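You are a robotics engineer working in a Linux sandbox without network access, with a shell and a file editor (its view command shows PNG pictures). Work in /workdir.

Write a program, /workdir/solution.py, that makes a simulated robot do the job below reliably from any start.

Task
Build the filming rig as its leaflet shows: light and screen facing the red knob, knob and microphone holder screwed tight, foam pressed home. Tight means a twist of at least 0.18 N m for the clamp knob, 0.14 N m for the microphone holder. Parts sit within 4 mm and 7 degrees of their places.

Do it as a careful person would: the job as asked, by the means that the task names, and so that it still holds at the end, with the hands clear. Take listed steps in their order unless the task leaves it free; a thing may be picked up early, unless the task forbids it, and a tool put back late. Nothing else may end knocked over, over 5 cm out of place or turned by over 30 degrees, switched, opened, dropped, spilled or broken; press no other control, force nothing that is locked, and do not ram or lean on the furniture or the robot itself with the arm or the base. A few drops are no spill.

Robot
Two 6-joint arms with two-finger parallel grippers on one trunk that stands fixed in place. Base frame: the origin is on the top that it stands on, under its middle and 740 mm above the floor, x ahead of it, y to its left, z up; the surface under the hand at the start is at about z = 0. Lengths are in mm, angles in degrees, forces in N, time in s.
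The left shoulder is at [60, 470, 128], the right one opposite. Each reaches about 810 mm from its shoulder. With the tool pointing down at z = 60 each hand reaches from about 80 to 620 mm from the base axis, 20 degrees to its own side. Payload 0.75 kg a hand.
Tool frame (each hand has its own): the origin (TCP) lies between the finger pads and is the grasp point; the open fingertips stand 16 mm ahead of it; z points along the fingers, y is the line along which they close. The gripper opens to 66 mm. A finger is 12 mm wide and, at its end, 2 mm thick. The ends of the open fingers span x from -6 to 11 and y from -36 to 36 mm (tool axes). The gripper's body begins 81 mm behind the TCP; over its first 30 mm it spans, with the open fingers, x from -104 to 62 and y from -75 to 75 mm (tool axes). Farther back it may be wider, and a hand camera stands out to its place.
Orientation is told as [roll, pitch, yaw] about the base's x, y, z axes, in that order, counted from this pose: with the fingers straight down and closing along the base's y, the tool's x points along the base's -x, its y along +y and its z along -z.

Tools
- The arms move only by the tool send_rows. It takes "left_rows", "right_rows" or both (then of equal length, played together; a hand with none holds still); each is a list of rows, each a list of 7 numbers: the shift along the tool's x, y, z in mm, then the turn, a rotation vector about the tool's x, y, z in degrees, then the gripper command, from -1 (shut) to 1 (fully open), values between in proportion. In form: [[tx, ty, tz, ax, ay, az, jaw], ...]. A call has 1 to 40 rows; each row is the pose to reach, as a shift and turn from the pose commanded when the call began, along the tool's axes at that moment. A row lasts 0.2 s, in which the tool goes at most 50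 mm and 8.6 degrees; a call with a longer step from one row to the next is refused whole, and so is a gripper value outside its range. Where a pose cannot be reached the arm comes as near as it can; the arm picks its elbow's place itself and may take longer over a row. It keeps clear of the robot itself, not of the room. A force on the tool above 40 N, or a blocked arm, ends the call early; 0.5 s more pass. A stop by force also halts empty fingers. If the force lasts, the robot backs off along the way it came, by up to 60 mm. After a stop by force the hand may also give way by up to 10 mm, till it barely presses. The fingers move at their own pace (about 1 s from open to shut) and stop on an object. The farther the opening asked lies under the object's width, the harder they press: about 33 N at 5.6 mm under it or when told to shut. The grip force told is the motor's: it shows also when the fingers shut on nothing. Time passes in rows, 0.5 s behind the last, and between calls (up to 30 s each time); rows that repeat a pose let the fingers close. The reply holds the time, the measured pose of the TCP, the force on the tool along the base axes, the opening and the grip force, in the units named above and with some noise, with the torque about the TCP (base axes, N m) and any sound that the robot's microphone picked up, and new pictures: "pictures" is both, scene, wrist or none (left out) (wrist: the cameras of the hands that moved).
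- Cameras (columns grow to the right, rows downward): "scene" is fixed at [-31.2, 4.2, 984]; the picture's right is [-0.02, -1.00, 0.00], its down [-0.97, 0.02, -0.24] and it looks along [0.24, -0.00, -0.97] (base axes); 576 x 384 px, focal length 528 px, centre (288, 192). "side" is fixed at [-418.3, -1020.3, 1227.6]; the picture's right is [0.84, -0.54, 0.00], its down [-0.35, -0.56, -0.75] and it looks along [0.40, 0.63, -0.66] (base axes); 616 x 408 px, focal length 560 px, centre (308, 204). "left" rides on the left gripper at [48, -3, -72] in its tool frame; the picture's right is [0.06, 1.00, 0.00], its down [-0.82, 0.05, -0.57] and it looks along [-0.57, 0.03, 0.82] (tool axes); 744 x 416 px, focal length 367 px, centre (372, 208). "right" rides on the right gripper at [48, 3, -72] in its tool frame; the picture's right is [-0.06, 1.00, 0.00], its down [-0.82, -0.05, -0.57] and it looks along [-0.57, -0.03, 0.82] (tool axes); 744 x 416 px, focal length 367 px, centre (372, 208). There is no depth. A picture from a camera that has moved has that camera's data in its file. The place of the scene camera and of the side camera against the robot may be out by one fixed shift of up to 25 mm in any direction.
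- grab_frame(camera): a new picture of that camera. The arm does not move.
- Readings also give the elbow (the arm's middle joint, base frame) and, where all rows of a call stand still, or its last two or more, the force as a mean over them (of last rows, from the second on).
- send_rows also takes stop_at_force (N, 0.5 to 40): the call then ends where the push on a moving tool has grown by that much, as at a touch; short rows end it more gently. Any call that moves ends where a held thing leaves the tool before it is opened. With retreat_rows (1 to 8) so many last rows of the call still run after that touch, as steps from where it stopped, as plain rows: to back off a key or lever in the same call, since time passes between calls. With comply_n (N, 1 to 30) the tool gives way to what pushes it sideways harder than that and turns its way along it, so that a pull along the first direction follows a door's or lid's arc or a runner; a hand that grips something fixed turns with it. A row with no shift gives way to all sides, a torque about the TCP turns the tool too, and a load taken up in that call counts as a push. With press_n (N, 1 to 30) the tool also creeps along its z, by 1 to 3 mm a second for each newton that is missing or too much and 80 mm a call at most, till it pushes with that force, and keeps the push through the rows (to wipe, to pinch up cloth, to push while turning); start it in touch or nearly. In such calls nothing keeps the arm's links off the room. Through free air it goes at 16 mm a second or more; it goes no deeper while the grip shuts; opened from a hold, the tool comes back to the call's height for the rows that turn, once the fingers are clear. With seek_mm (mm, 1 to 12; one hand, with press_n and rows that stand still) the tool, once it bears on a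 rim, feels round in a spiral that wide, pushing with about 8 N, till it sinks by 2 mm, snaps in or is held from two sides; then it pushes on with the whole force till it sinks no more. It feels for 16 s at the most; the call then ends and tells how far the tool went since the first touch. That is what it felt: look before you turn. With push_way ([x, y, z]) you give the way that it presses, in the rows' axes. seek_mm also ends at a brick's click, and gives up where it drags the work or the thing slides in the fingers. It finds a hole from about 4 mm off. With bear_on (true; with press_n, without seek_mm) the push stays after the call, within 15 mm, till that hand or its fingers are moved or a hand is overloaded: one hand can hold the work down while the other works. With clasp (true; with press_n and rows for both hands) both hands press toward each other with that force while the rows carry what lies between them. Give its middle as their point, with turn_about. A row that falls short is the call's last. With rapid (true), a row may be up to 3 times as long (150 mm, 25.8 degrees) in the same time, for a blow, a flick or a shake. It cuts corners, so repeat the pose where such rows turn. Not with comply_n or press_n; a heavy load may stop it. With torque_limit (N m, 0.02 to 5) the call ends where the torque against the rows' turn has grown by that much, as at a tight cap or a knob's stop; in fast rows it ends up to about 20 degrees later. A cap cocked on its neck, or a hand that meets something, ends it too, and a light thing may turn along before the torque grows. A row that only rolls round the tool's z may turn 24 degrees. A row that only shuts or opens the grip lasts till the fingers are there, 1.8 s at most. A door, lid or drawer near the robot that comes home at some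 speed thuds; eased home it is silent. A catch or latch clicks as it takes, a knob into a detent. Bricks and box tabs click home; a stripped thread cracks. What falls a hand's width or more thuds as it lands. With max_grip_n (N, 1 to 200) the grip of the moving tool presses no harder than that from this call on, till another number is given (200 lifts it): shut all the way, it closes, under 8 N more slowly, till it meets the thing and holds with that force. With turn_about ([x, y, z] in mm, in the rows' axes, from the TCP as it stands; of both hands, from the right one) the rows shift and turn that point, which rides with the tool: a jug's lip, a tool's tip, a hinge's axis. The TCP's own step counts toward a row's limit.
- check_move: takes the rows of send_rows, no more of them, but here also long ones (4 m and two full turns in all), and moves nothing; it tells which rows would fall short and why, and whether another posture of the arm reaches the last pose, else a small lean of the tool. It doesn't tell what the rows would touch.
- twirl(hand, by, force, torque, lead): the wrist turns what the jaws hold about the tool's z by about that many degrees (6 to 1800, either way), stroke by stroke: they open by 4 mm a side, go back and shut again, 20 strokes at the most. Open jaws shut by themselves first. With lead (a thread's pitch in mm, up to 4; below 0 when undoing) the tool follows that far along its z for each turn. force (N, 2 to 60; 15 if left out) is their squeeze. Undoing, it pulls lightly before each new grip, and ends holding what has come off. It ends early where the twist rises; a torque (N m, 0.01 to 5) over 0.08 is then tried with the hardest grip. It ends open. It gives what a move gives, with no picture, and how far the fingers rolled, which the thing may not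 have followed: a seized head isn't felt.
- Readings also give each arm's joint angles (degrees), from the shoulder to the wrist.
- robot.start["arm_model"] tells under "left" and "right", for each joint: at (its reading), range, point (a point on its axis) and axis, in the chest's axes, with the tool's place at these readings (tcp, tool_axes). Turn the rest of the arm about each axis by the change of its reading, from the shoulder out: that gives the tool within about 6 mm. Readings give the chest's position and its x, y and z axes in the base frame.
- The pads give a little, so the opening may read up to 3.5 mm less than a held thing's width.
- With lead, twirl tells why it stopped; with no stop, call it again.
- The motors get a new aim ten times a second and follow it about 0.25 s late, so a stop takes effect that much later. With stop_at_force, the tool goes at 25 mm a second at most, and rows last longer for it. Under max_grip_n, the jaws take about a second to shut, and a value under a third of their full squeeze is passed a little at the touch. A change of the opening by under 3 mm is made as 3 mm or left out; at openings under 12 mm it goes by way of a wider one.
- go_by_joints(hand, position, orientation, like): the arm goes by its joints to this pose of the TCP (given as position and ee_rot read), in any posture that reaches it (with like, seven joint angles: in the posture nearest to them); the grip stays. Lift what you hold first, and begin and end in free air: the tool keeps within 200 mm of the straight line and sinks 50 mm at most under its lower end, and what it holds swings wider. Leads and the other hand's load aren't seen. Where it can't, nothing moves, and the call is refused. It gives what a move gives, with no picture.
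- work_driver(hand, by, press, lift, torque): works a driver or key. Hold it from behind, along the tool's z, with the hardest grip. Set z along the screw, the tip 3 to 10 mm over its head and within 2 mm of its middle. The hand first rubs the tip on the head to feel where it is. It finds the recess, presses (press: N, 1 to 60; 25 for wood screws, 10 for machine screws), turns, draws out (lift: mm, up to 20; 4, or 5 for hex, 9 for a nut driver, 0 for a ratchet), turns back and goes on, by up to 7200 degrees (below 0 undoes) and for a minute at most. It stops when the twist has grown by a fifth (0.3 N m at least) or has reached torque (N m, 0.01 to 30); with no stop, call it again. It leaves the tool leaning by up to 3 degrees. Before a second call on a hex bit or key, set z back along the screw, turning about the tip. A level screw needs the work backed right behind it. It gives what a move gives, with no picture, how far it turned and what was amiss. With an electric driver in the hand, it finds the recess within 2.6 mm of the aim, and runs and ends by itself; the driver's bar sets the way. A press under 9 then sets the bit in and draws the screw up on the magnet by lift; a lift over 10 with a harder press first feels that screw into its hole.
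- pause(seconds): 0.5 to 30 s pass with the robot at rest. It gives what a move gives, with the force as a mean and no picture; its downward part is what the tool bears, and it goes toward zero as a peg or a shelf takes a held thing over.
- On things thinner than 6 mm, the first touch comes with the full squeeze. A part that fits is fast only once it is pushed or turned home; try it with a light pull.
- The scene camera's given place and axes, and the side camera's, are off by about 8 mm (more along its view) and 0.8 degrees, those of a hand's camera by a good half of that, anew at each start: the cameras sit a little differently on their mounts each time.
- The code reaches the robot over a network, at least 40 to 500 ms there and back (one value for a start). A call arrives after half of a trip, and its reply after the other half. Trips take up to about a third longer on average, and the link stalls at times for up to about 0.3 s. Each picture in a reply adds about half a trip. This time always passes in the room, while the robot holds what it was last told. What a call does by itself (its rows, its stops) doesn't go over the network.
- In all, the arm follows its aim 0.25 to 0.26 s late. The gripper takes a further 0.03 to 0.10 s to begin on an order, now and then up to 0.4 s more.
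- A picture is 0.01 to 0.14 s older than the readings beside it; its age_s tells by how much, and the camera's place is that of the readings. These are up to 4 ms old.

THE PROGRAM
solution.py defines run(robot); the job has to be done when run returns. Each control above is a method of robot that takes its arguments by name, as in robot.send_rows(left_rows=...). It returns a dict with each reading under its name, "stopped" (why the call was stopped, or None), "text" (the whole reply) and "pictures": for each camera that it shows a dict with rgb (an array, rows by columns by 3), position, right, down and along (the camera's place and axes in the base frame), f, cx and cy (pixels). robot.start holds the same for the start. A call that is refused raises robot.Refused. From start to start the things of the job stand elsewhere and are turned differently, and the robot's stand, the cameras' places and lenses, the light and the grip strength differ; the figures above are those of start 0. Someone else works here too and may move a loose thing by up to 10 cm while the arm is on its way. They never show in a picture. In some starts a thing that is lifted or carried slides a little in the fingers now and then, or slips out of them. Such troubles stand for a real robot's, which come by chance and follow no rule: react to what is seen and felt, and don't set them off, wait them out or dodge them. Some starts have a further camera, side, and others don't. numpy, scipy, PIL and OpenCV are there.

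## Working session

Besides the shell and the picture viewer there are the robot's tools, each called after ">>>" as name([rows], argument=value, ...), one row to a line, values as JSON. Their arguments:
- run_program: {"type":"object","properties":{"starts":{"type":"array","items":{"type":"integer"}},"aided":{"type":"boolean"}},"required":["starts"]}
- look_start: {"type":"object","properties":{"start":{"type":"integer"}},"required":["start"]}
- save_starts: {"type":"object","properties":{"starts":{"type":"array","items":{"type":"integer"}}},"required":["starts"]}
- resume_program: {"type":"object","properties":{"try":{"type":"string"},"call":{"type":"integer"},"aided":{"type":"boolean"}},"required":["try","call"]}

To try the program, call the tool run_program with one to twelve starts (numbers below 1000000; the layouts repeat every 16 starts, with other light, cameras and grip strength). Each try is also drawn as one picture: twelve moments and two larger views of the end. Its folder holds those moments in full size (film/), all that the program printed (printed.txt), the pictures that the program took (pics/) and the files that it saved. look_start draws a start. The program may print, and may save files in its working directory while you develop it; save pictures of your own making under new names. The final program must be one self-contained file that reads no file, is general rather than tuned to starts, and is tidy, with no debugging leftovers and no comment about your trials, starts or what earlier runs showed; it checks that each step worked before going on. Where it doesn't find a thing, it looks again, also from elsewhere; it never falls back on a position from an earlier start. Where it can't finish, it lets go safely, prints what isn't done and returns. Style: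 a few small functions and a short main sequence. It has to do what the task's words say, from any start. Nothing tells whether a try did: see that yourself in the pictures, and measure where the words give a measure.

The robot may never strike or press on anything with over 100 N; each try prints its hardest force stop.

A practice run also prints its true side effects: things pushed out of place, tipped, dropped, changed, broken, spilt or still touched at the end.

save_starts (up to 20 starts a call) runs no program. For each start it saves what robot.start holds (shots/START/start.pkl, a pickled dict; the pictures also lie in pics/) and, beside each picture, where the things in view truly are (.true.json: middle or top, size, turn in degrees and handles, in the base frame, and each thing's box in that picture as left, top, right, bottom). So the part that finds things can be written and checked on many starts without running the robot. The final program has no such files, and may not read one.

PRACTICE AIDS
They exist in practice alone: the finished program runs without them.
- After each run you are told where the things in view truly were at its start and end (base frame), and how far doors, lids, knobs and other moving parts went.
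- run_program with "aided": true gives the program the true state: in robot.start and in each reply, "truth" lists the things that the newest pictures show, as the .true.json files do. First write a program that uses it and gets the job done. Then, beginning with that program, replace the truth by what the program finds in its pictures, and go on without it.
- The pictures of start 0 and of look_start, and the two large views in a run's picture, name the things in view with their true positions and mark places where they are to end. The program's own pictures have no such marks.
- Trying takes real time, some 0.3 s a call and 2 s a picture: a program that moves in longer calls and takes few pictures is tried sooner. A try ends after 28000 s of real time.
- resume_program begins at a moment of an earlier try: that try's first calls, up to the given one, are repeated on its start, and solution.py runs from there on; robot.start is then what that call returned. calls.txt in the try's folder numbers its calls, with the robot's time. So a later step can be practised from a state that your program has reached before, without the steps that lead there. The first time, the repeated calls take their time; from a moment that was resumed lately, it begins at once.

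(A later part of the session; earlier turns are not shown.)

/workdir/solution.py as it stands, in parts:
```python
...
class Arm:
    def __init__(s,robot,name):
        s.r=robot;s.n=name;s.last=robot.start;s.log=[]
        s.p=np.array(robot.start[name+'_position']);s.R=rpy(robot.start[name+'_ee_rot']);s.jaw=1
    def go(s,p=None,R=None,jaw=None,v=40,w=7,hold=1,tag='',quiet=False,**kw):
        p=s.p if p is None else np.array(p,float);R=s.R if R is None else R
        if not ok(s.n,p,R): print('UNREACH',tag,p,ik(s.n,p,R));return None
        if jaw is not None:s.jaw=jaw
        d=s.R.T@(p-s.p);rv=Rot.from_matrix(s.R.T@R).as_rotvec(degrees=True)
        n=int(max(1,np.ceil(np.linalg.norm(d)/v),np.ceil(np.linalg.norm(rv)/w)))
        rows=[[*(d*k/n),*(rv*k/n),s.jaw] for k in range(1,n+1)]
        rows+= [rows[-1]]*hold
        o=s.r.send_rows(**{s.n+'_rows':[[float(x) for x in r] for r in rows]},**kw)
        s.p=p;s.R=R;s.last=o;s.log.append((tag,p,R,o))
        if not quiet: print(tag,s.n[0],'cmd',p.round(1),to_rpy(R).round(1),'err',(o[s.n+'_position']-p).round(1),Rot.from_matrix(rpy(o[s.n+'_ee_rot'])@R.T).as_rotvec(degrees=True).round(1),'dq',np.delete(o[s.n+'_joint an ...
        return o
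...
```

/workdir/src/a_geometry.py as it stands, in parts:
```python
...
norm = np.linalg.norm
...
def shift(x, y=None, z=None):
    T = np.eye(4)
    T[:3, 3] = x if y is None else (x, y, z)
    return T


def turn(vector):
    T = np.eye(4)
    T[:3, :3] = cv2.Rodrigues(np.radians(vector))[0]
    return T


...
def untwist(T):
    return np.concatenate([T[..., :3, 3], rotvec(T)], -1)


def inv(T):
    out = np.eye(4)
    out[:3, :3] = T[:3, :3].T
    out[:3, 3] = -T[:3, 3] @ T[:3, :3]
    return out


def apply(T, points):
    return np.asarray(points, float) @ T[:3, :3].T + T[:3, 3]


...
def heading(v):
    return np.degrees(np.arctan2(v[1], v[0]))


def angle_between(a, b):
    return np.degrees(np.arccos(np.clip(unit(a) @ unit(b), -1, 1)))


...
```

```bash
cd /workdir; cat > src/c_arm.py <<'E'
# ---------------------------------------------------------------- arms

HANDS = ("left", "right")
SIDE = {"left": 1, "right": -1}
UPPER_ARM, UPPER_BEND, FOREARM, TOOL = 305.89, 11.225, 300.0, 199.75
JOINT_RANGE = np.array([[-170, -95, 26, -165, 14, -170], [170, 66, 165, 165, 122, 170]])
FRICTION_LAG = np.array([0.3, 0.9, 0.5, 0.35, 0.35, 0.25])
WIDEST = 66.0


def shoulder(hand):
    return np.array([60.0, 470.0 * SIDE[hand], 128.0])


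def forward(hand, q):
    """Tool poses and elbow places for joint angles (one set or many)."""
    q = np.asarray(q, float)
    waist, upper, fore = np.radians([q[..., 0], q[..., 1] + UPPER_BEND, q[..., 1] + q[..., 2]])

    def link(lean):
        return np.stack([np.sin(lean) * np.cos(waist), np.sin(lean) * np.sin(waist), np.cos(lean)], -1)

    elbow = shoulder(hand) + UPPER_ARM * link(upper)
    T = np.zeros(q.shape[:-1] + (4, 4)) + np.eye(4)
    T[..., :3, :3] = (Rotation.from_euler("ZY", np.stack([waist, fore], -1)).as_matrix()
                      @ Rotation.from_euler("ZYZ", q[..., 3:], degrees=True).as_matrix())
    T[..., :3, 3] = elbow + FOREARM * link(fore) + TOOL * T[..., :3, 2]
    return T, elbow


def backward(hand, T):
    """The joint angles for a tool pose, whatever their range; a pose too far off stretches the arm."""
    wrist = T[:3, 3] - TOOL * T[:3, 2] - shoulder(hand)
    bend = np.arccos(np.clip((wrist @ wrist - UPPER_ARM ** 2 - FOREARM ** 2) / (2 * UPPER_ARM * FOREARM), -1, 1))
    upper = (np.arctan2(norm(wrist[:2]), wrist[2])
             - np.arctan2(FOREARM * np.sin(bend), UPPER_ARM + FOREARM * np.cos(bend)))
    M = (turn(Z * heading(wrist)) @ turn(Y * np.degrees(upper + bend)))[:3, :3].T @ T[:3, :3]
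    return np.array([heading(wrist), np.degrees(upper) - UPPER_BEND, np.degrees(bend) + UPPER_BEND,
                     heading(M[:, 2]), angle_between(M[:, 2], Z), heading([-M[2, 0], M[2, 1]])])


def in_range(q, spare=0):
    return bool(np.all(q > JOINT_RANGE[0] + spare) and np.all(q < JOINT_RANGE[1] - spare))


class Arm:
    """One arm as its motors read it. It keeps track of the commanded pose and of how far each joint trails it."""

    def __init__(self, robot, hand):
        self.robot, self.hand = robot, hand
        self.read(robot.start)
        self.aim, self.opening = self.q.copy(), self.gap
        self.lag = np.array([-FRICTION_LAG, FRICTION_LAG])

    def read(self, reply):
        """Takes the readings of a reply; joint angles and tool pose are blended, as both are rounded."""
        self.reply = reply
        mine = {key[len(self.hand) + 1:]: value for key, value in reply.items() if key.startswith(self.hand)}
        self.gap, self.force, self.torque = mine["finger_gap"], np.array(mine["contact_force"]), mine["torque"]
        q = np.delete(mine["joint angles"], 2) * np.array([-SIDE[self.hand], 1, 1, -SIDE[self.hand], 1, -SIDE[self.hand]])
        roll, pitch, yaw = mine["ee_rot"]
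        told = shift(mine["position"]) @ turn(Z * yaw) @ turn(Y * pitch) @ turn(X * roll) @ turn(Y * 180)
        back, weight = inv(self.pose(q)), np.repeat([0.4, 0.6], 3)
        J = (untwist(back @ self.pose(q + 0.01 * np.eye(6))) * weight).T / 0.01
        self.q = q + np.linalg.solve(J.T @ J + np.eye(6), J.T @ (untwist(back @ told) * weight))
        return reply

    def pose(self, q):
        return forward(self.hand, q)[0]

    def send(self, aims, **options):
        """Plays joint aims as rows."""
        steps = untwist(inv(self.pose(self.aim)) @ self.pose(np.array(aims)))
        rows = np.c_[steps, np.full(len(steps), np.clip(2 * self.opening / WIDEST - 1, -1, 1))]
        self.read(self.robot.send_rows(**{self.hand + "_rows": rows.tolist()}, **options))
        self.aim = np.array(aims[-1])
        return self.reply

    def grip(self, opening, **options):
        self.opening = opening
        return self.send([self.aim] * 2, **options)

    def follow(self, path, speed=36.0):
        """Goes along a path of joint angles, easing in and out; speed is in mm a row."""
        path = np.array([self.q, *path])
        dense = np.vstack([np.linspace(a, b, 40) for a, b in zip(path, path[1:])])
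        T = self.pose(dense)
        moves = untwist(np.linalg.inv(T[:-1]) @ T[1:])
        cost = np.r_[0, np.cumsum(np.maximum(norm(moves[:, :3], axis=1), 5.5 * norm(moves[:, 3:], axis=1)) + 1e-9)]
        n = int(cost[-1] / speed) + 4
        pace = np.minimum(np.minimum(np.arange(n) + 1, np.arange(n, 0, -1) - 0.5), 3)
        aims = np.array([np.interp(np.cumsum(pace) / pace.sum() * cost[-1], cost, joint) for joint in dense.T]).T
        for first in range(0, n, 40):
            self.send(aims[first:first + 40])

    def nudge(self, q, rows=2):
        """One small move to q, each joint pushed on by as much as friction held it back the last time."""
        error = q - self.q
        way, joints = (error > 0).astype(int), np.arange(6)
        wanted = np.abs(error) > [0.02, 0.03, 0.04, 0.05, 0.05, 0.12]
        lag, held = self.lag[way, joints], self.aim - self.q
        turning = np.abs(lag - held) > 0.6 * FRICTION_LAG
        lag = lag - turning * np.sign(error) * 0.2 * FRICTION_LAG
        rest = np.clip(held, self.lag[0] + 0.3 * FRICTION_LAG, self.lag[1] - 0.3 * FRICTION_LAG)
        start = self.q + np.where(wanted, lag, rest)
        self.send([start + wanted * error * min(k / rows, 1) for k in range(1, rows + 2)])
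        self.lag[way[wanted], joints[wanted]] = (self.aim - self.q)[wanted]

    def miss(self, q, point=(0, 0, 0)):
        """How far a point that rides with the tool is from where q would put it."""
        return apply(self.pose(self.q), point) - apply(self.pose(q), point)


E
cat > dev/e4.py <<'E'
import pickle
def run(robot):
    np.set_printoptions(suppress=True,linewidth=200,precision=2)
    L,R=Arm(robot,'left'),Arm(robot,'right')
    D=turn(Y*180);log=[]
    L.follow([backward('left',shift(280,430,280)@D)])
    for A,p in((R,(250,-60,90)),(R,(300,-300,90))):
        T=shift(*p)@turn(Z*30)@D
        A.follow([backward(A.hand,shift(0,0,30)@T)])
        for dz in (20,20,20,20,20,20,15,10,5,0,0,0,0):
            q=backward(A.hand,shift(0,0,dz)@T);A.nudge(q)
            print(dz,A.miss(q),'e',A.q-q,'held',A.aim-A.q,'F',A.force,A.reply['t'])
        for dx in (1,1,1,1,0,0,0,0):
            q=backward(A.hand,shift(dx,0,0)@T);A.nudge(q)
            print('x',dx,A.miss(q),'e',A.q-q,'held',A.aim-A.q,'F',A.force,A.reply['t'])
        A.read(robot.pause(seconds=10));print('pause',A.miss(q),A.force)
        for k in range(2):
            A.send([q+FRICTION_LAG*a*(-1)**(i//2) for i,a in enumerate(np.linspace(2.6,0.6,32))]+[q,q]);print('dither',A.miss(q),'e',A.q-q,'F',A.force)
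    t=R.reply['t'];o=robot.go_by_joints(hand='right',position=[300,-300,95],orientation=[0,0,30]);R.read(o);print(o['t']-t,o['right_position'],o['right_ee_rot'],[k for k in o if not k.startswith(('left_','right_'))])
    R.aim=backward('right',shift(300,-300,95)@turn(Z*30)@D)
    R.follow([backward('right',shift(300,-250,170)@turn(Z*90)@D)])
    L.follow([backward('left',shift(230,250,250)@turn(Z*-90)@turn(Y*-60)@D),backward('left',shift(260,20,220)@turn(Z*-82)@turn(Y*-65)@D)])
    for a in (90,0,-70):
        R.follow([backward('right',shift(300,-250,170)@turn(Z*a)@D)]);L.read(R.reply)
        log.append((R.q,L.q,robot.grab_frame(camera='left')['pictures']['left']))
    pickle.dump(log,open('log.pkl','wb'))
    print(' '*3000)
E
cat src/a_geometry.py src/c_arm.py dev/e4.py > solution.py
```

```text
(no output)
```

>>> run_program(starts=[5], aided=true)

```text
start 5: the program crashed; ended at 47 s after 25 calls; force stops 0; side effects: none; picture: runs/005_start5/film.png
truly, at the start (base frame, mm): filming rig base middle [244.0, -46.0, 22.0], turned -17.0 degrees; square post middle [395.0, 157.0, 60.0], turned -76.0 degrees; ring light middle [510.0, 236.0, 104.0], turned -76.0 degrees; phone cradle middle [335.0, -429.0, 17.0], turned 73.0 degrees; phone middle [446.0, 220.0, 47.0], turned -76.0 degrees; microphone middle [209.0, 176.0, 45.0], turned -174.0 degrees; clamp knob middle [199.0, -340.0, 13.0], turned -170.0 degrees; microphone holder middle [445.0, -130.0, 14.0], turned 45.0 degrees; foam cover middle [431.0, -383.0, 21.0], turned -78.0 degrees; leaflet middle [618.0, -175.0, 133.0], turned -90.0 degrees; parts board middle [446.0, 220.0, 20.0], turned -76.0 degrees
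truly, at the end (base frame, mm): filming rig base middle [244.0, -46.0, 22.0], turned -17.0 degrees; square post middle [395.0, 157.0, 60.0], turned -76.0 degrees; ring light middle [510.0, 236.0, 104.0], turned -76.0 degrees; phone cradle middle [335.0, -429.0, 17.0], turned 73.0 degrees; phone middle [446.0, 220.0, 47.0], turned -76.0 degrees; microphone middle [209.0, 176.0, 45.0], turned -174.0 degrees; clamp knob middle [199.0, -340.0, 13.0], turned -170.0 degrees; microphone holder middle [445.0, -130.0, 14.0], turned 45.0 degrees; foam cover middle [431.0, -383.0, 21.0], turned -78.0 degrees; parts board middle [446.0, 220.0, 20.0], turned -76.0 degrees; leaflet middle [618.0, -175.0, 133.0], turned -90.0 degrees
 -0.42 -0.02] F [0.9 0.  3.7] 20.2
0 [ 0.19 -0.25 -0.57] e [-0.03  0.01  0.1  -0.01 -0.11 -0.03] held [ 0.24  0.16 -0.33  0.04 -0.25  0.02] F [-3.2 -7.  -1.5] 21.6
0 [-0.61 -0.37 -0.67] e [ 0.13  0.04  0.08 -0.2   0.05 -0.03] held [ 0.1   0.14 -0.41  0.24  0.24 -0.07] F [-4.2 -8.1 -2.2] 23.1
0 [-0.17  0.22  0.61] e [ 0.16  0.01 -0.13 -0.31  0.16  0.09] held [-0.24 -1.49 -0.28  0.46  0.03 -0.18] F [ 1.5  3.2 -2.7] 24.5
x 1 [0.32 0.58 0.55] e [ 0.   -0.05 -0.03 -0.01 -0.13  0.29] held [-0.24  0.31 -0.11  0.48 -0.22 -0.23] F [-2.5 -5.2  0.1] 25.9
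x 1 [-0.26 -0.49  0.71] e [ 0.01 -0.08 -0.02 -0.01  0.2   0.29] held [-0.15  0.38 -0.12  0.37 -0.03 -0.52] F [-3.  -4.7  0.6] 27.3
x 1 [-0.57 -0.31  0.18] e [-0.    0.   -0.04  0.12  0.21 -0.4 ] held [-0.14  0.38 -0.1   0.24 -0.42 -0.12] F [-4.8 -9.8 -0.3] 28.7
x 1 [0.21 0.02 0.26] e [-0.02 -0.01 -0.04 -0.    0.02 -0.22] held [-0.12  0.13  0.48  0.04 -0.45  0.24] F [-0.3  1.5  3.6] 30.1
x 0 [ 1.45  0.53 -0.01] e [-0.01  0.09 -0.13 -0.31 -0.13  0.37] held [ 0.05 -1.4   0.62  0.45 -0.31 -0.13] F [ 3.5  8.1 -0.9] 31.5
x 0 [-0.35  0.32 -1.09] e [ 0.01  0.1   0.06  0.11 -0.15  0.27] held [-0.06 -1.5   0.55  0.36  0.05 -0.38] F [4.3 9.8 0. ] 32.9
x 0 [-0.17 -0.43 -1.27] e [ 0.    0.13  0.05 -0.01  0.03 -0.13] held [-0.05 -1.63 -0.23  0.12  0.02 -0.26] F [-1.1 -0.6 -5.8] 34.4
x 0 [-0.07 -0.45 -0.84] e [ 0.01  0.07  0.06 -0.06  0.02 -0.12] held [-0.05 -1.7  -0.29  0.27 -0.08 -0.02] F [ 1.4  2.2 -4. ] 35.8
pause [-0.05 -0.43 -0.74] [ 0.2  2.3 -3.9]
Traceback (most recent call last):
  File "solution.py", line 340, in run
    A.send([q+FRICTION_LAG*a*(-1)**(i//2) for i,a in enumerate(np.linspace(2.6,0.6,32))]+[q,q]);print('dither',A.miss(q),'e',A.q-q,'F',A.force)
    ~~~~~~^^^^^^^^^^^^^^^^^^^^^^^^^^^^^^^^^^^^^^^^^^^^^^^^^^^^^^^^^^^^^^^^^^^^^^^^^^^^^^^^^^^^^
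  File "solution.py", line 284, in send
    self.read(self.robot.send_rows(**{self.hand + "_rows": rows.tolist()}, **options))
              ~~~~~~~~~~~~~~~~~~~~^^^^^^^^^^^^^^^^^^^^^^^^^^^^^^^^^^^^^^^^^^^^^^^^^^^
Refused: row 3 steps farther than a row can; nothing moved
```

```bash
cd /workdir; grep -v '^ *$' runs/005_start5/printed.txt
```

```text
20 [-0.92  0.81 -2.52] e [ 0.23  0.29  0.05 -0.2  -0.2  -0.13] held [ 0.07  0.61  0.45  0.55 -0.15 -0.12] F [2.5 1.7 3.7] 7.5
20 [-0.38 -0.29 -2.71] e [ 0.07  0.3   0.07 -0.1  -0.    0.37] held [-0.31 -1.02 -0.47  0.65  0.28 -0.17] F [ 1.2  2.7 -1.7] 9.0
20 [-0.49 -0.27 -1.51] e [ 0.04  0.28 -0.14  0.01  0.29  0.28] held [-0.35 -1.3  -0.33  0.64 -0.12 -0.4 ] F [-2.2 -2.3 -5.2] 10.4
20 [-0.06 -0.27 -1.54] e [-0.01  0.27 -0.12  0.01  0.22  0.17] held [-0.34 -1.57  0.47  0.53 -0.37 -0.57] F [ 3.6  8.8 -0.4] 11.8
20 [ 0.58  0.82 -1.09] e [-0.19  0.14 -0.    0.39 -0.29 -0.52] held [-0.07 -1.71  0.47  0.16 -0.08 -0.05] F [ 5.3 12.3  1. ] 13.2
20 [ 2.41 -0.26  0.64] e [-0.12 -0.05 -0.05 -0.4  -0.15 -0.31] held [ 0.19 -1.67  0.37  0.12  0.36  0.13] F [ 4.5  8.7 -0.7] 14.6
15 [-0.12  0.42  1.43] e [ 0.08  0.1  -0.44 -0.09  0.51  0.27] held [ 0.11  0.33  0.91  0.67 -0.52 -0.14] F [0.9 1.4 4.1] 16.0
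10 [-0.45 -0.25  0.01] e [ 0.08  0.09 -0.14 -0.09  0.3   0.27] held [-0.36  0.25  1.05  0.76 -0.82 -0.32] F [0.4 1.9 3.7] 17.4
5 [-0.36 -0.15 -0.09] e [-0.22 -0.19  0.32  0.6  -0.36 -0.33] held [-0.14  0.44  0.72  0.16 -0.46  0.01] F [0.9 2.3 3.6] 18.8
0 [ 0.52 -1.06 -0.89] e [-0.15  0.    0.17  0.09 -0.04 -0.12] held [ 0.21  0.44  0.55  0.02 -0.42 -0.02] F [0.9 0.  3.7] 20.2
0 [ 0.19 -0.25 -0.57] e [-0.03  0.01  0.1  -0.01 -0.11 -0.03] held [ 0.24  0.16 -0.33  0.04 -0.25  0.02] F [-3.2 -7.  -1.5] 21.6
0 [-0.61 -0.37 -0.67] e [ 0.13  0.04  0.08 -0.2   0.05 -0.03] held [ 0.1   0.14 -0.41  0.24  0.24 -0.07] F [-4.2 -8.1 -2.2] 23.1
0 [-0.17  0.22  0.61] e [ 0.16  0.01 -0.13 -0.31  0.16  0.09] held [-0.24 -1.49 -0.28  0.46  0.03 -0.18] F [ 1.5  3.2 -2.7] 24.5
x 1 [0.32 0.58 0.55] e [ 0.   -0.05 -0.03 -0.01 -0.13  0.29] held [-0.24  0.31 -0.11  0.48 -0.22 -0.23] F [-2.5 -5.2  0.1] 25.9
x 1 [-0.26 -0.49  0.71] e [ 0.01 -0.08 -0.02 -0.01  0.2   0.29] held [-0.15  0.38 -0.12  0.37 -0.03 -0.52] F [-3.  -4.7  0.6] 27.3
x 1 [-0.57 -0.31  0.18] e [-0.    0.   -0.04  0.12  0.21 -0.4 ] held [-0.14  0.38 -0.1   0.24 -0.42 -0.12] F [-4.8 -9.8 -0.3] 28.7
x 1 [0.21 0.02 0.26] e [-0.02 -0.01 -0.04 -0.    0.02 -0.22] held [-0.12  0.13  0.48  0.04 -0.45  0.24] F [-0.3  1.5  3.6] 30.1
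x 0 [ 1.45  0.53 -0.01] e [-0.01  0.09 -0.13 -0.31 -0.13  0.37] held [ 0.05 -1.4   0.62  0.45 -0.31 -0.13] F [ 3.5  8.1 -0.9] 31.5
x 0 [-0.35  0.32 -1.09] e [ 0.01  0.1   0.06  0.11 -0.15  0.27] held [-0.06 -1.5   0.55  0.36  0.05 -0.38] F [4.3 9.8 0. ] 32.9
x 0 [-0.17 -0.43 -1.27] e [ 0.    0.13  0.05 -0.01  0.03 -0.13] held [-0.05 -1.63 -0.23  0.12  0.02 -0.26] F [-1.1 -0.6 -5.8] 34.4
x 0 [-0.07 -0.45 -0.84] e [ 0.01  0.07  0.06 -0.06  0.02 -0.12] held [-0.05 -1.7  -0.29  0.27 -0.08 -0.02] F [ 1.4  2.2 -4. ] 35.8
pause [-0.05 -0.43 -0.74] [ 0.2  2.3 -3.9]
Traceback (most recent call last):
  File "solution.py", line 340, in run
    A.send([q+FRICTION_LAG*a*(-1)**(i//2) for i,a in enumerate(np.linspace(2.6,0.6,32))]+[q,q]);print('dither',A.miss(q),'e',A.q-q,'F',A.force)
    ~~~~~~^^^^^^^^^^^^^^^^^^^^^^^^^^^^^^^^^^^^^^^^^^^^^^^^^^^^^^^^^^^^^^^^^^^^^^^^^^^^^^^^^^^^^
  File "solution.py", line 284, in send
    self.read(self.robot.send_rows(**{self.hand + "_rows": rows.tolist()}, **options))
              ~~~~~~~~~~~~~~~~~~~~^^^^^^^^^^^^^^^^^^^^^^^^^^^^^^^^^^^^^^^^^^^^^^^^^^^
Refused: row 3 steps farther than a row can; nothing moved
```

```bash
cd /workdir && ls -la . src dev runs data && cat src/a_geometry.py
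```

```text
.:
total 60
drwxr-xr-x 10 agent agent  4096 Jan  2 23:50 .
drwxr-xr-x 22 root  root   4096 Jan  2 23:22 ..
drwxr-xr-x  3 agent agent  4096 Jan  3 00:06 data
drwxr-xr-x  2 agent agent  4096 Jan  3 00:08 dev
drwxr-xr-x  2 agent agent  4096 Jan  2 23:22 pics
drwxr-xr-x  8 agent agent  4096 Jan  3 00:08 runs
drwxr-xr-x 18 agent agent  4096 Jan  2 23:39 shots
-rw-r--r--  1 agent agent 15586 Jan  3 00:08 solution.py
drwxr-xr-x  2 agent agent  4096 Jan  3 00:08 src
drwxr-xr-x  3 agent agent  4096 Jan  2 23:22 start0
drwxr-xr-x  2 agent agent  4096 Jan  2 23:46 view

data:
total 1087220
drwxr-xr-x  3 agent agent      4096 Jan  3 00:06 .
drwxr-xr-x 10 agent agent      4096 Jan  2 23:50 ..
-rw-r--r--  1 agent agent      1129 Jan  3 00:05 EY.pkl
-rw-r--r--  1 agent agent  95016322 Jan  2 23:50 V3.pkl
-rw-r--r--  1 agent agent  95008325 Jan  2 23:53 V3b.pkl
-rw-r--r--  1 agent agent 201211689 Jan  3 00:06 V3c.pkl
-rw-r--r--  1 agent agent 240547899 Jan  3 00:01 V4_11.pkl
-rw-r--r--  1 agent agent 240715737 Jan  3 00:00 V4_5.pkl
-rw-r--r--  1 agent agent 240763044 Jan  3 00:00 V4_7.pkl
drwxr-xr-x  2 agent agent      4096 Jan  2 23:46 r3

dev:
total 72
drwxr-xr-x  2 agent agent 4096 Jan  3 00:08 .
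drwxr-xr-x 10 agent agent 4096 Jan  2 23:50 ..
-rw-r--r--  1 agent agent  817 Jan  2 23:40 e1.py
-rw-r--r--  1 agent agent 1869 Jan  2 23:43 e2.py
-rw-r--r--  1 agent agent 2590 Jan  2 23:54 e3.py
-rw-r--r--  1 agent agent 1727 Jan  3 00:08 e4.py
-rw-r--r--  1 agent agent 1360 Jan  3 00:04 fing.py
-rw-r--r--  1 agent agent 1309 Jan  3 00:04 fing2.py
-rw-r--r--  1 agent agent 1834 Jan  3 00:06 fing3.py
-rw-r--r--  1 agent agent 8077 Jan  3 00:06 fit0.py
-rw-r--r--  1 agent agent 1279 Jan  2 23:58 fit1.py
-rw-r--r--  1 agent agent 2757 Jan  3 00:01 kin.py
-rw-r--r--  1 agent agent 3131 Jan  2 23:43 lib0.py
-rw-r--r--  1 agent agent  871 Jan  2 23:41 mont.py
-rw-r--r--  1 agent agent  951 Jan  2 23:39 sheet.py
-rw-r--r--  1 agent agent 1539 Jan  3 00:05 small.py
-rw-r--r--  1 agent agent 2267 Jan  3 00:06 small2.py

runs:
total 32
drwxr-xr-x  8 agent agent 4096 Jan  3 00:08 .
drwxr-xr-x 10 agent agent 4096 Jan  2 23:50 ..
drwxr-xr-x  4 agent agent 4096 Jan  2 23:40 002_start0
drwxr-xr-x  4 agent agent 4096 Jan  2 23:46 003_start0
drwxr-xr-x  4 agent agent 4096 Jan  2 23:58 004_start11
drwxr-xr-x  4 agent agent 4096 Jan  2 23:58 004_start5
drwxr-xr-x  4 agent agent 4096 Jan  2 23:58 004_start7
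drwxr-xr-x  4 agent agent 4096 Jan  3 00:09 005_start5

src:
total 28
drwxr-xr-x  2 agent agent 4096 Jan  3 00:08 .
drwxr-xr-x 10 agent agent 4096 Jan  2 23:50 ..
-rw-r--r--  1 agent agent 8197 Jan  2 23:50 a_geometry.py
-rw-r--r--  1 agent agent 5662 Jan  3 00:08 c_arm.py
"""Builds the filming rig: cradle, knob, holder, post, ring light, phone, microphone, foam.

Lengths are in mm and angles in degrees; a pose is a 4 x 4 matrix. The edges of simple solid models are
fitted to the pictures, and one Kalman filter keeps the poses of the parts and the errors of arms and cameras.
"""
import itertools

import cv2
import numpy as np
from scipy.spatial.transform import Rotation

X, Y, Z = np.eye(3)
norm = np.linalg.norm


# ---------------------------------------------------------------- poses

def unit(v):
    return v / np.maximum(norm(v, axis=-1, keepdims=True), 1e-9)


def shift(x, y=None, z=None):
    T = np.eye(4)
    T[:3, 3] = x if y is None else (x, y, z)
    return T


def turn(vector):
    T = np.eye(4)
    T[:3, :3] = cv2.Rodrigues(np.radians(vector))[0]
    return T


def twist(v):
    """The pose given by three shifts and a rotation vector."""
    T = turn(v[3:])
    T[:3, 3] = v[:3]
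    return T


def rotvec(T):
    return Rotation.from_matrix(T[..., :3, :3]).as_rotvec(degrees=True)


def untwist(T):
    return np.concatenate([T[..., :3, 3], rotvec(T)], -1)


def inv(T):
    out = np.eye(4)
    out[:3, :3] = T[:3, :3].T
    out[:3, 3] = -T[:3, 3] @ T[:3, :3]
    return out


def apply(T, points):
    return np.asarray(points, float) @ T[:3, :3].T + T[:3, 3]


def wrap(angle, period=360):
    return (angle + period / 2) % period - period / 2


def heading(v):
    return np.degrees(np.arctan2(v[1], v[0]))


def angle_between(a, b):
    return np.degrees(np.arccos(np.clip(unit(a) @ unit(b), -1, 1)))


def aligning(a, b):
    """The shortest turn that takes direction a to direction b."""
    return turn(unit(np.cross(a, b)) * angle_between(a, b))


# ---------------------------------------------------------------- solids

def slab(origin, way, low, high):
    """Where rays enter and leave the space between two planes."""
    way = np.where(np.abs(way) < 1e-9, 1e-9, way)
    a, b = (low - origin) / way, (high - origin) / way
    return np.minimum(a, b), np.maximum(a, b)


def barrel(origin, way, radius):
    """Where rays enter and leave an endless cylinder about z."""
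    a = (way[:, :2] ** 2).sum(1) + 1e-12
    b = (origin[:, :2] * way[:, :2]).sum(1)
    disc = b * b - a * ((origin[:, :2] ** 2).sum(1) - radius ** 2)
    root = np.sqrt(np.maximum(disc, 0))
    return np.where(disc > 0, (-b - root) / a, 9.0), np.where(disc > 0, (root - b) / a, -9.0)


def along(a, b, step):
    """Points on a straight edge, with its direction."""
    n = int(np.clip(norm(b - a) / step + 0.37, 1, 150))
    return a + np.outer((np.arange(n) + 0.5) / n, b - a), np.tile(unit(b - a), (n, 1))


class Box:
    """A block with rounded or sharp edges, perhaps with a square hole down through it."""

    def __init__(self, x, y, z, rounding=0.0, wall=0.0):
        self.low, self.high = np.array([x, y, z], float).T
        self.rounding, self.wall = rounding, wall
        self.middle = (self.low + self.high) / 2

    def edges(self, eye, step):
        """Yields points, directions and the way out of the outline (zero on creases)."""
        ends = self.low + self.rounding, self.high - self.rounding
        for k, si, sj in itertools.product(range(3), (0, 1), (0, 1)):
            i, j = (k + 1) % 3, (k + 2) % 3
            a, b = ends[0].copy(), ends[1].copy()
            a[i] = b[i] = ends[si][i]
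            a[j] = b[j] = ends[sj][j]
            facing = int((eye[i] > a[i]) == si) + int((eye[j] > a[j]) == sj)
            if facing == 1 or (facing == 2 and not self.rounding):
                points, ways = along(a, b, step)
                out = unit(np.cross(b - a, a - eye))
                out *= np.sign(out @ (a - self.middle)) * (facing == 1)
                yield points + out * self.rounding, ways, np.tile(out, (len(points), 1))
        if self.wall:
            (x0, y0), (x1, y1) = self.low[:2] + self.wall, self.high[:2] - self.wall
            mouth = np.array([[x, y, self.high[2]] for x, y in ((x0, y0), (x1, y0), (x1, y1), (x0, y1))])
            for a, b in zip(mouth, np.roll(mouth, 1, 0)):
                points, ways = along(a, b, step)
                yield points, ways, 0 * ways

    def hides(self, points, eye, skin):
        grow = skin - 0.45 * self.rounding
        near, far = slab(points, eye - points, self.low - grow, self.high + grow)
        return np.maximum(near.max(1), 0) < np.minimum(far.min(1), 1)

    def distance(self, points):
        d = np.abs(points - self.middle) - (self.high - self.low) / 2
        return norm(np.maximum(d, 0), axis=1) + np.minimum(d.max(1), 0)


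class Round:
    """A solid of revolution, given as (radius, height) pairs; rims lists the circles that show as edges."""

    def __init__(self, profile, rims=None, bore=0.0, frame=np.eye(4)):
        self.profile = np.array(profile, float)
        self.rims = profile if rims is None else rims
        self.bore, self.frame, self.local = bore, frame, inv(frame)
        self.middle = apply(frame, Z * self.profile[:, 1].mean())

    def edges(self, eye, step):
        eye, R = apply(self.local, eye), self.frame[:3, :3]
        for radius, z in self.rims:
            a = np.linspace(0, 2 * np.pi, int(np.clip(6.3 * radius / step + 0.37, 8, 160)), endpoint=False)
            spokes = np.c_[np.cos(a), np.sin(a), 0 * a]
            points, ways = spokes * radius + Z * z, np.cross(Z, spokes)
            out = unit(np.cross(ways, points - eye))
            behind = [self.pierced(points + s * 0.7 * out, eye, 0.0, -1) for s in (-1, 1)]
            out *= (behind[0] * 1.0 - behind[1])[:, None]
            yield apply(self.frame, points), ways @ R.T, out @ R.T
        for (r0, z0), (r1, z1) in zip(self.profile, self.profile[1:]):
            slope = (r1 - r0) / (z1 - z0)
            cosine = (r0 + slope * (eye[2] - z0)) / (norm(eye[:2]) + 1e-9)
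            for side in (-1, 1) if abs(cosine) < 1 else ():
                a = np.arctan2(eye[1], eye[0]) + side * np.arccos(cosine)
                spoke = np.array([np.cos(a), np.sin(a), 0])
                points, ways = along(spoke * r0 + Z * z0, spoke * r1 + Z * z1, step)
                yield apply(self.frame, points), ways @ R.T, np.tile(R @ unit(spoke - slope * Z), (len(ways), 1))

    def pierced(self, points, eye, skin, start):
        way, hit = eye - points, np.zeros(len(points), bool)
        for (r0, z0), (r1, z1) in zip(self.profile, self.profile[1:]):
            near, far = slab(points[:, 2], way[:, 2], z0 - skin, z1 + skin)
            a, b = barrel(points, way, min(r0, r1) + skin)
            near, far = np.maximum(np.maximum(near, a), start), np.minimum(np.minimum(far, b), 1)
            through = False
            if self.bore:
                a, b = barrel(points, way, self.bore - skin)
                through = (a <= near) & (far <= b)
            hit |= (near < far) & ~np.asarray(through)
        return hit

    def hides(self, points, eye, skin):
        return self.pierced(apply(self.local, points), apply(self.local, eye), skin, 0)

    def distance(self, points):
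        p = apply(self.local, points)
        z0, z1 = self.profile[[0, -1], 1]
        d = np.c_[norm(p[:, :2], axis=1) - self.profile[:, 0].max(), np.abs(p[:, 2] - (z0 + z1) / 2) - (z1 - z0) / 2]
        return norm(np.maximum(d, 0), axis=1) + np.minimum(d.max(1), 0)


class Dome(Round):
    """The upper half of a squashed ball."""

    def __init__(self, radius, foot, top):
        a = np.radians([0, 25, 45, 65, 88])
        super().__init__(np.c_[radius * np.cos(a), foot + (top - foot) * np.sin(a)], [])
        self.scale, self.foot = np.array([radius, radius, top - foot]), Z * foot

    def edges(self, eye, step):
        e = (eye - self.foot) / self.scale
        u = unit(np.cross(e, [0.3, 0.2, 1.0]))
        v = unit(np.cross(e, u))
        a = np.linspace(0, 2 * np.pi, int(np.clip(6 * self.scale[0] / step + 0.37, 8, 160)), endpoint=False)[:, None]
        ball = e / (e @ e) + np.sqrt(max(1 - 1 / (e @ e), 0)) * (u * np.cos(a) + v * np.sin(a))
        up = ball[:, 2] > 0
        ways = unit((v * np.cos(a) - u * np.sin(a)) * self.scale)
        yield (ball * self.scale + self.foot)[up], ways[up], unit(ball / self.scale)[up]
```

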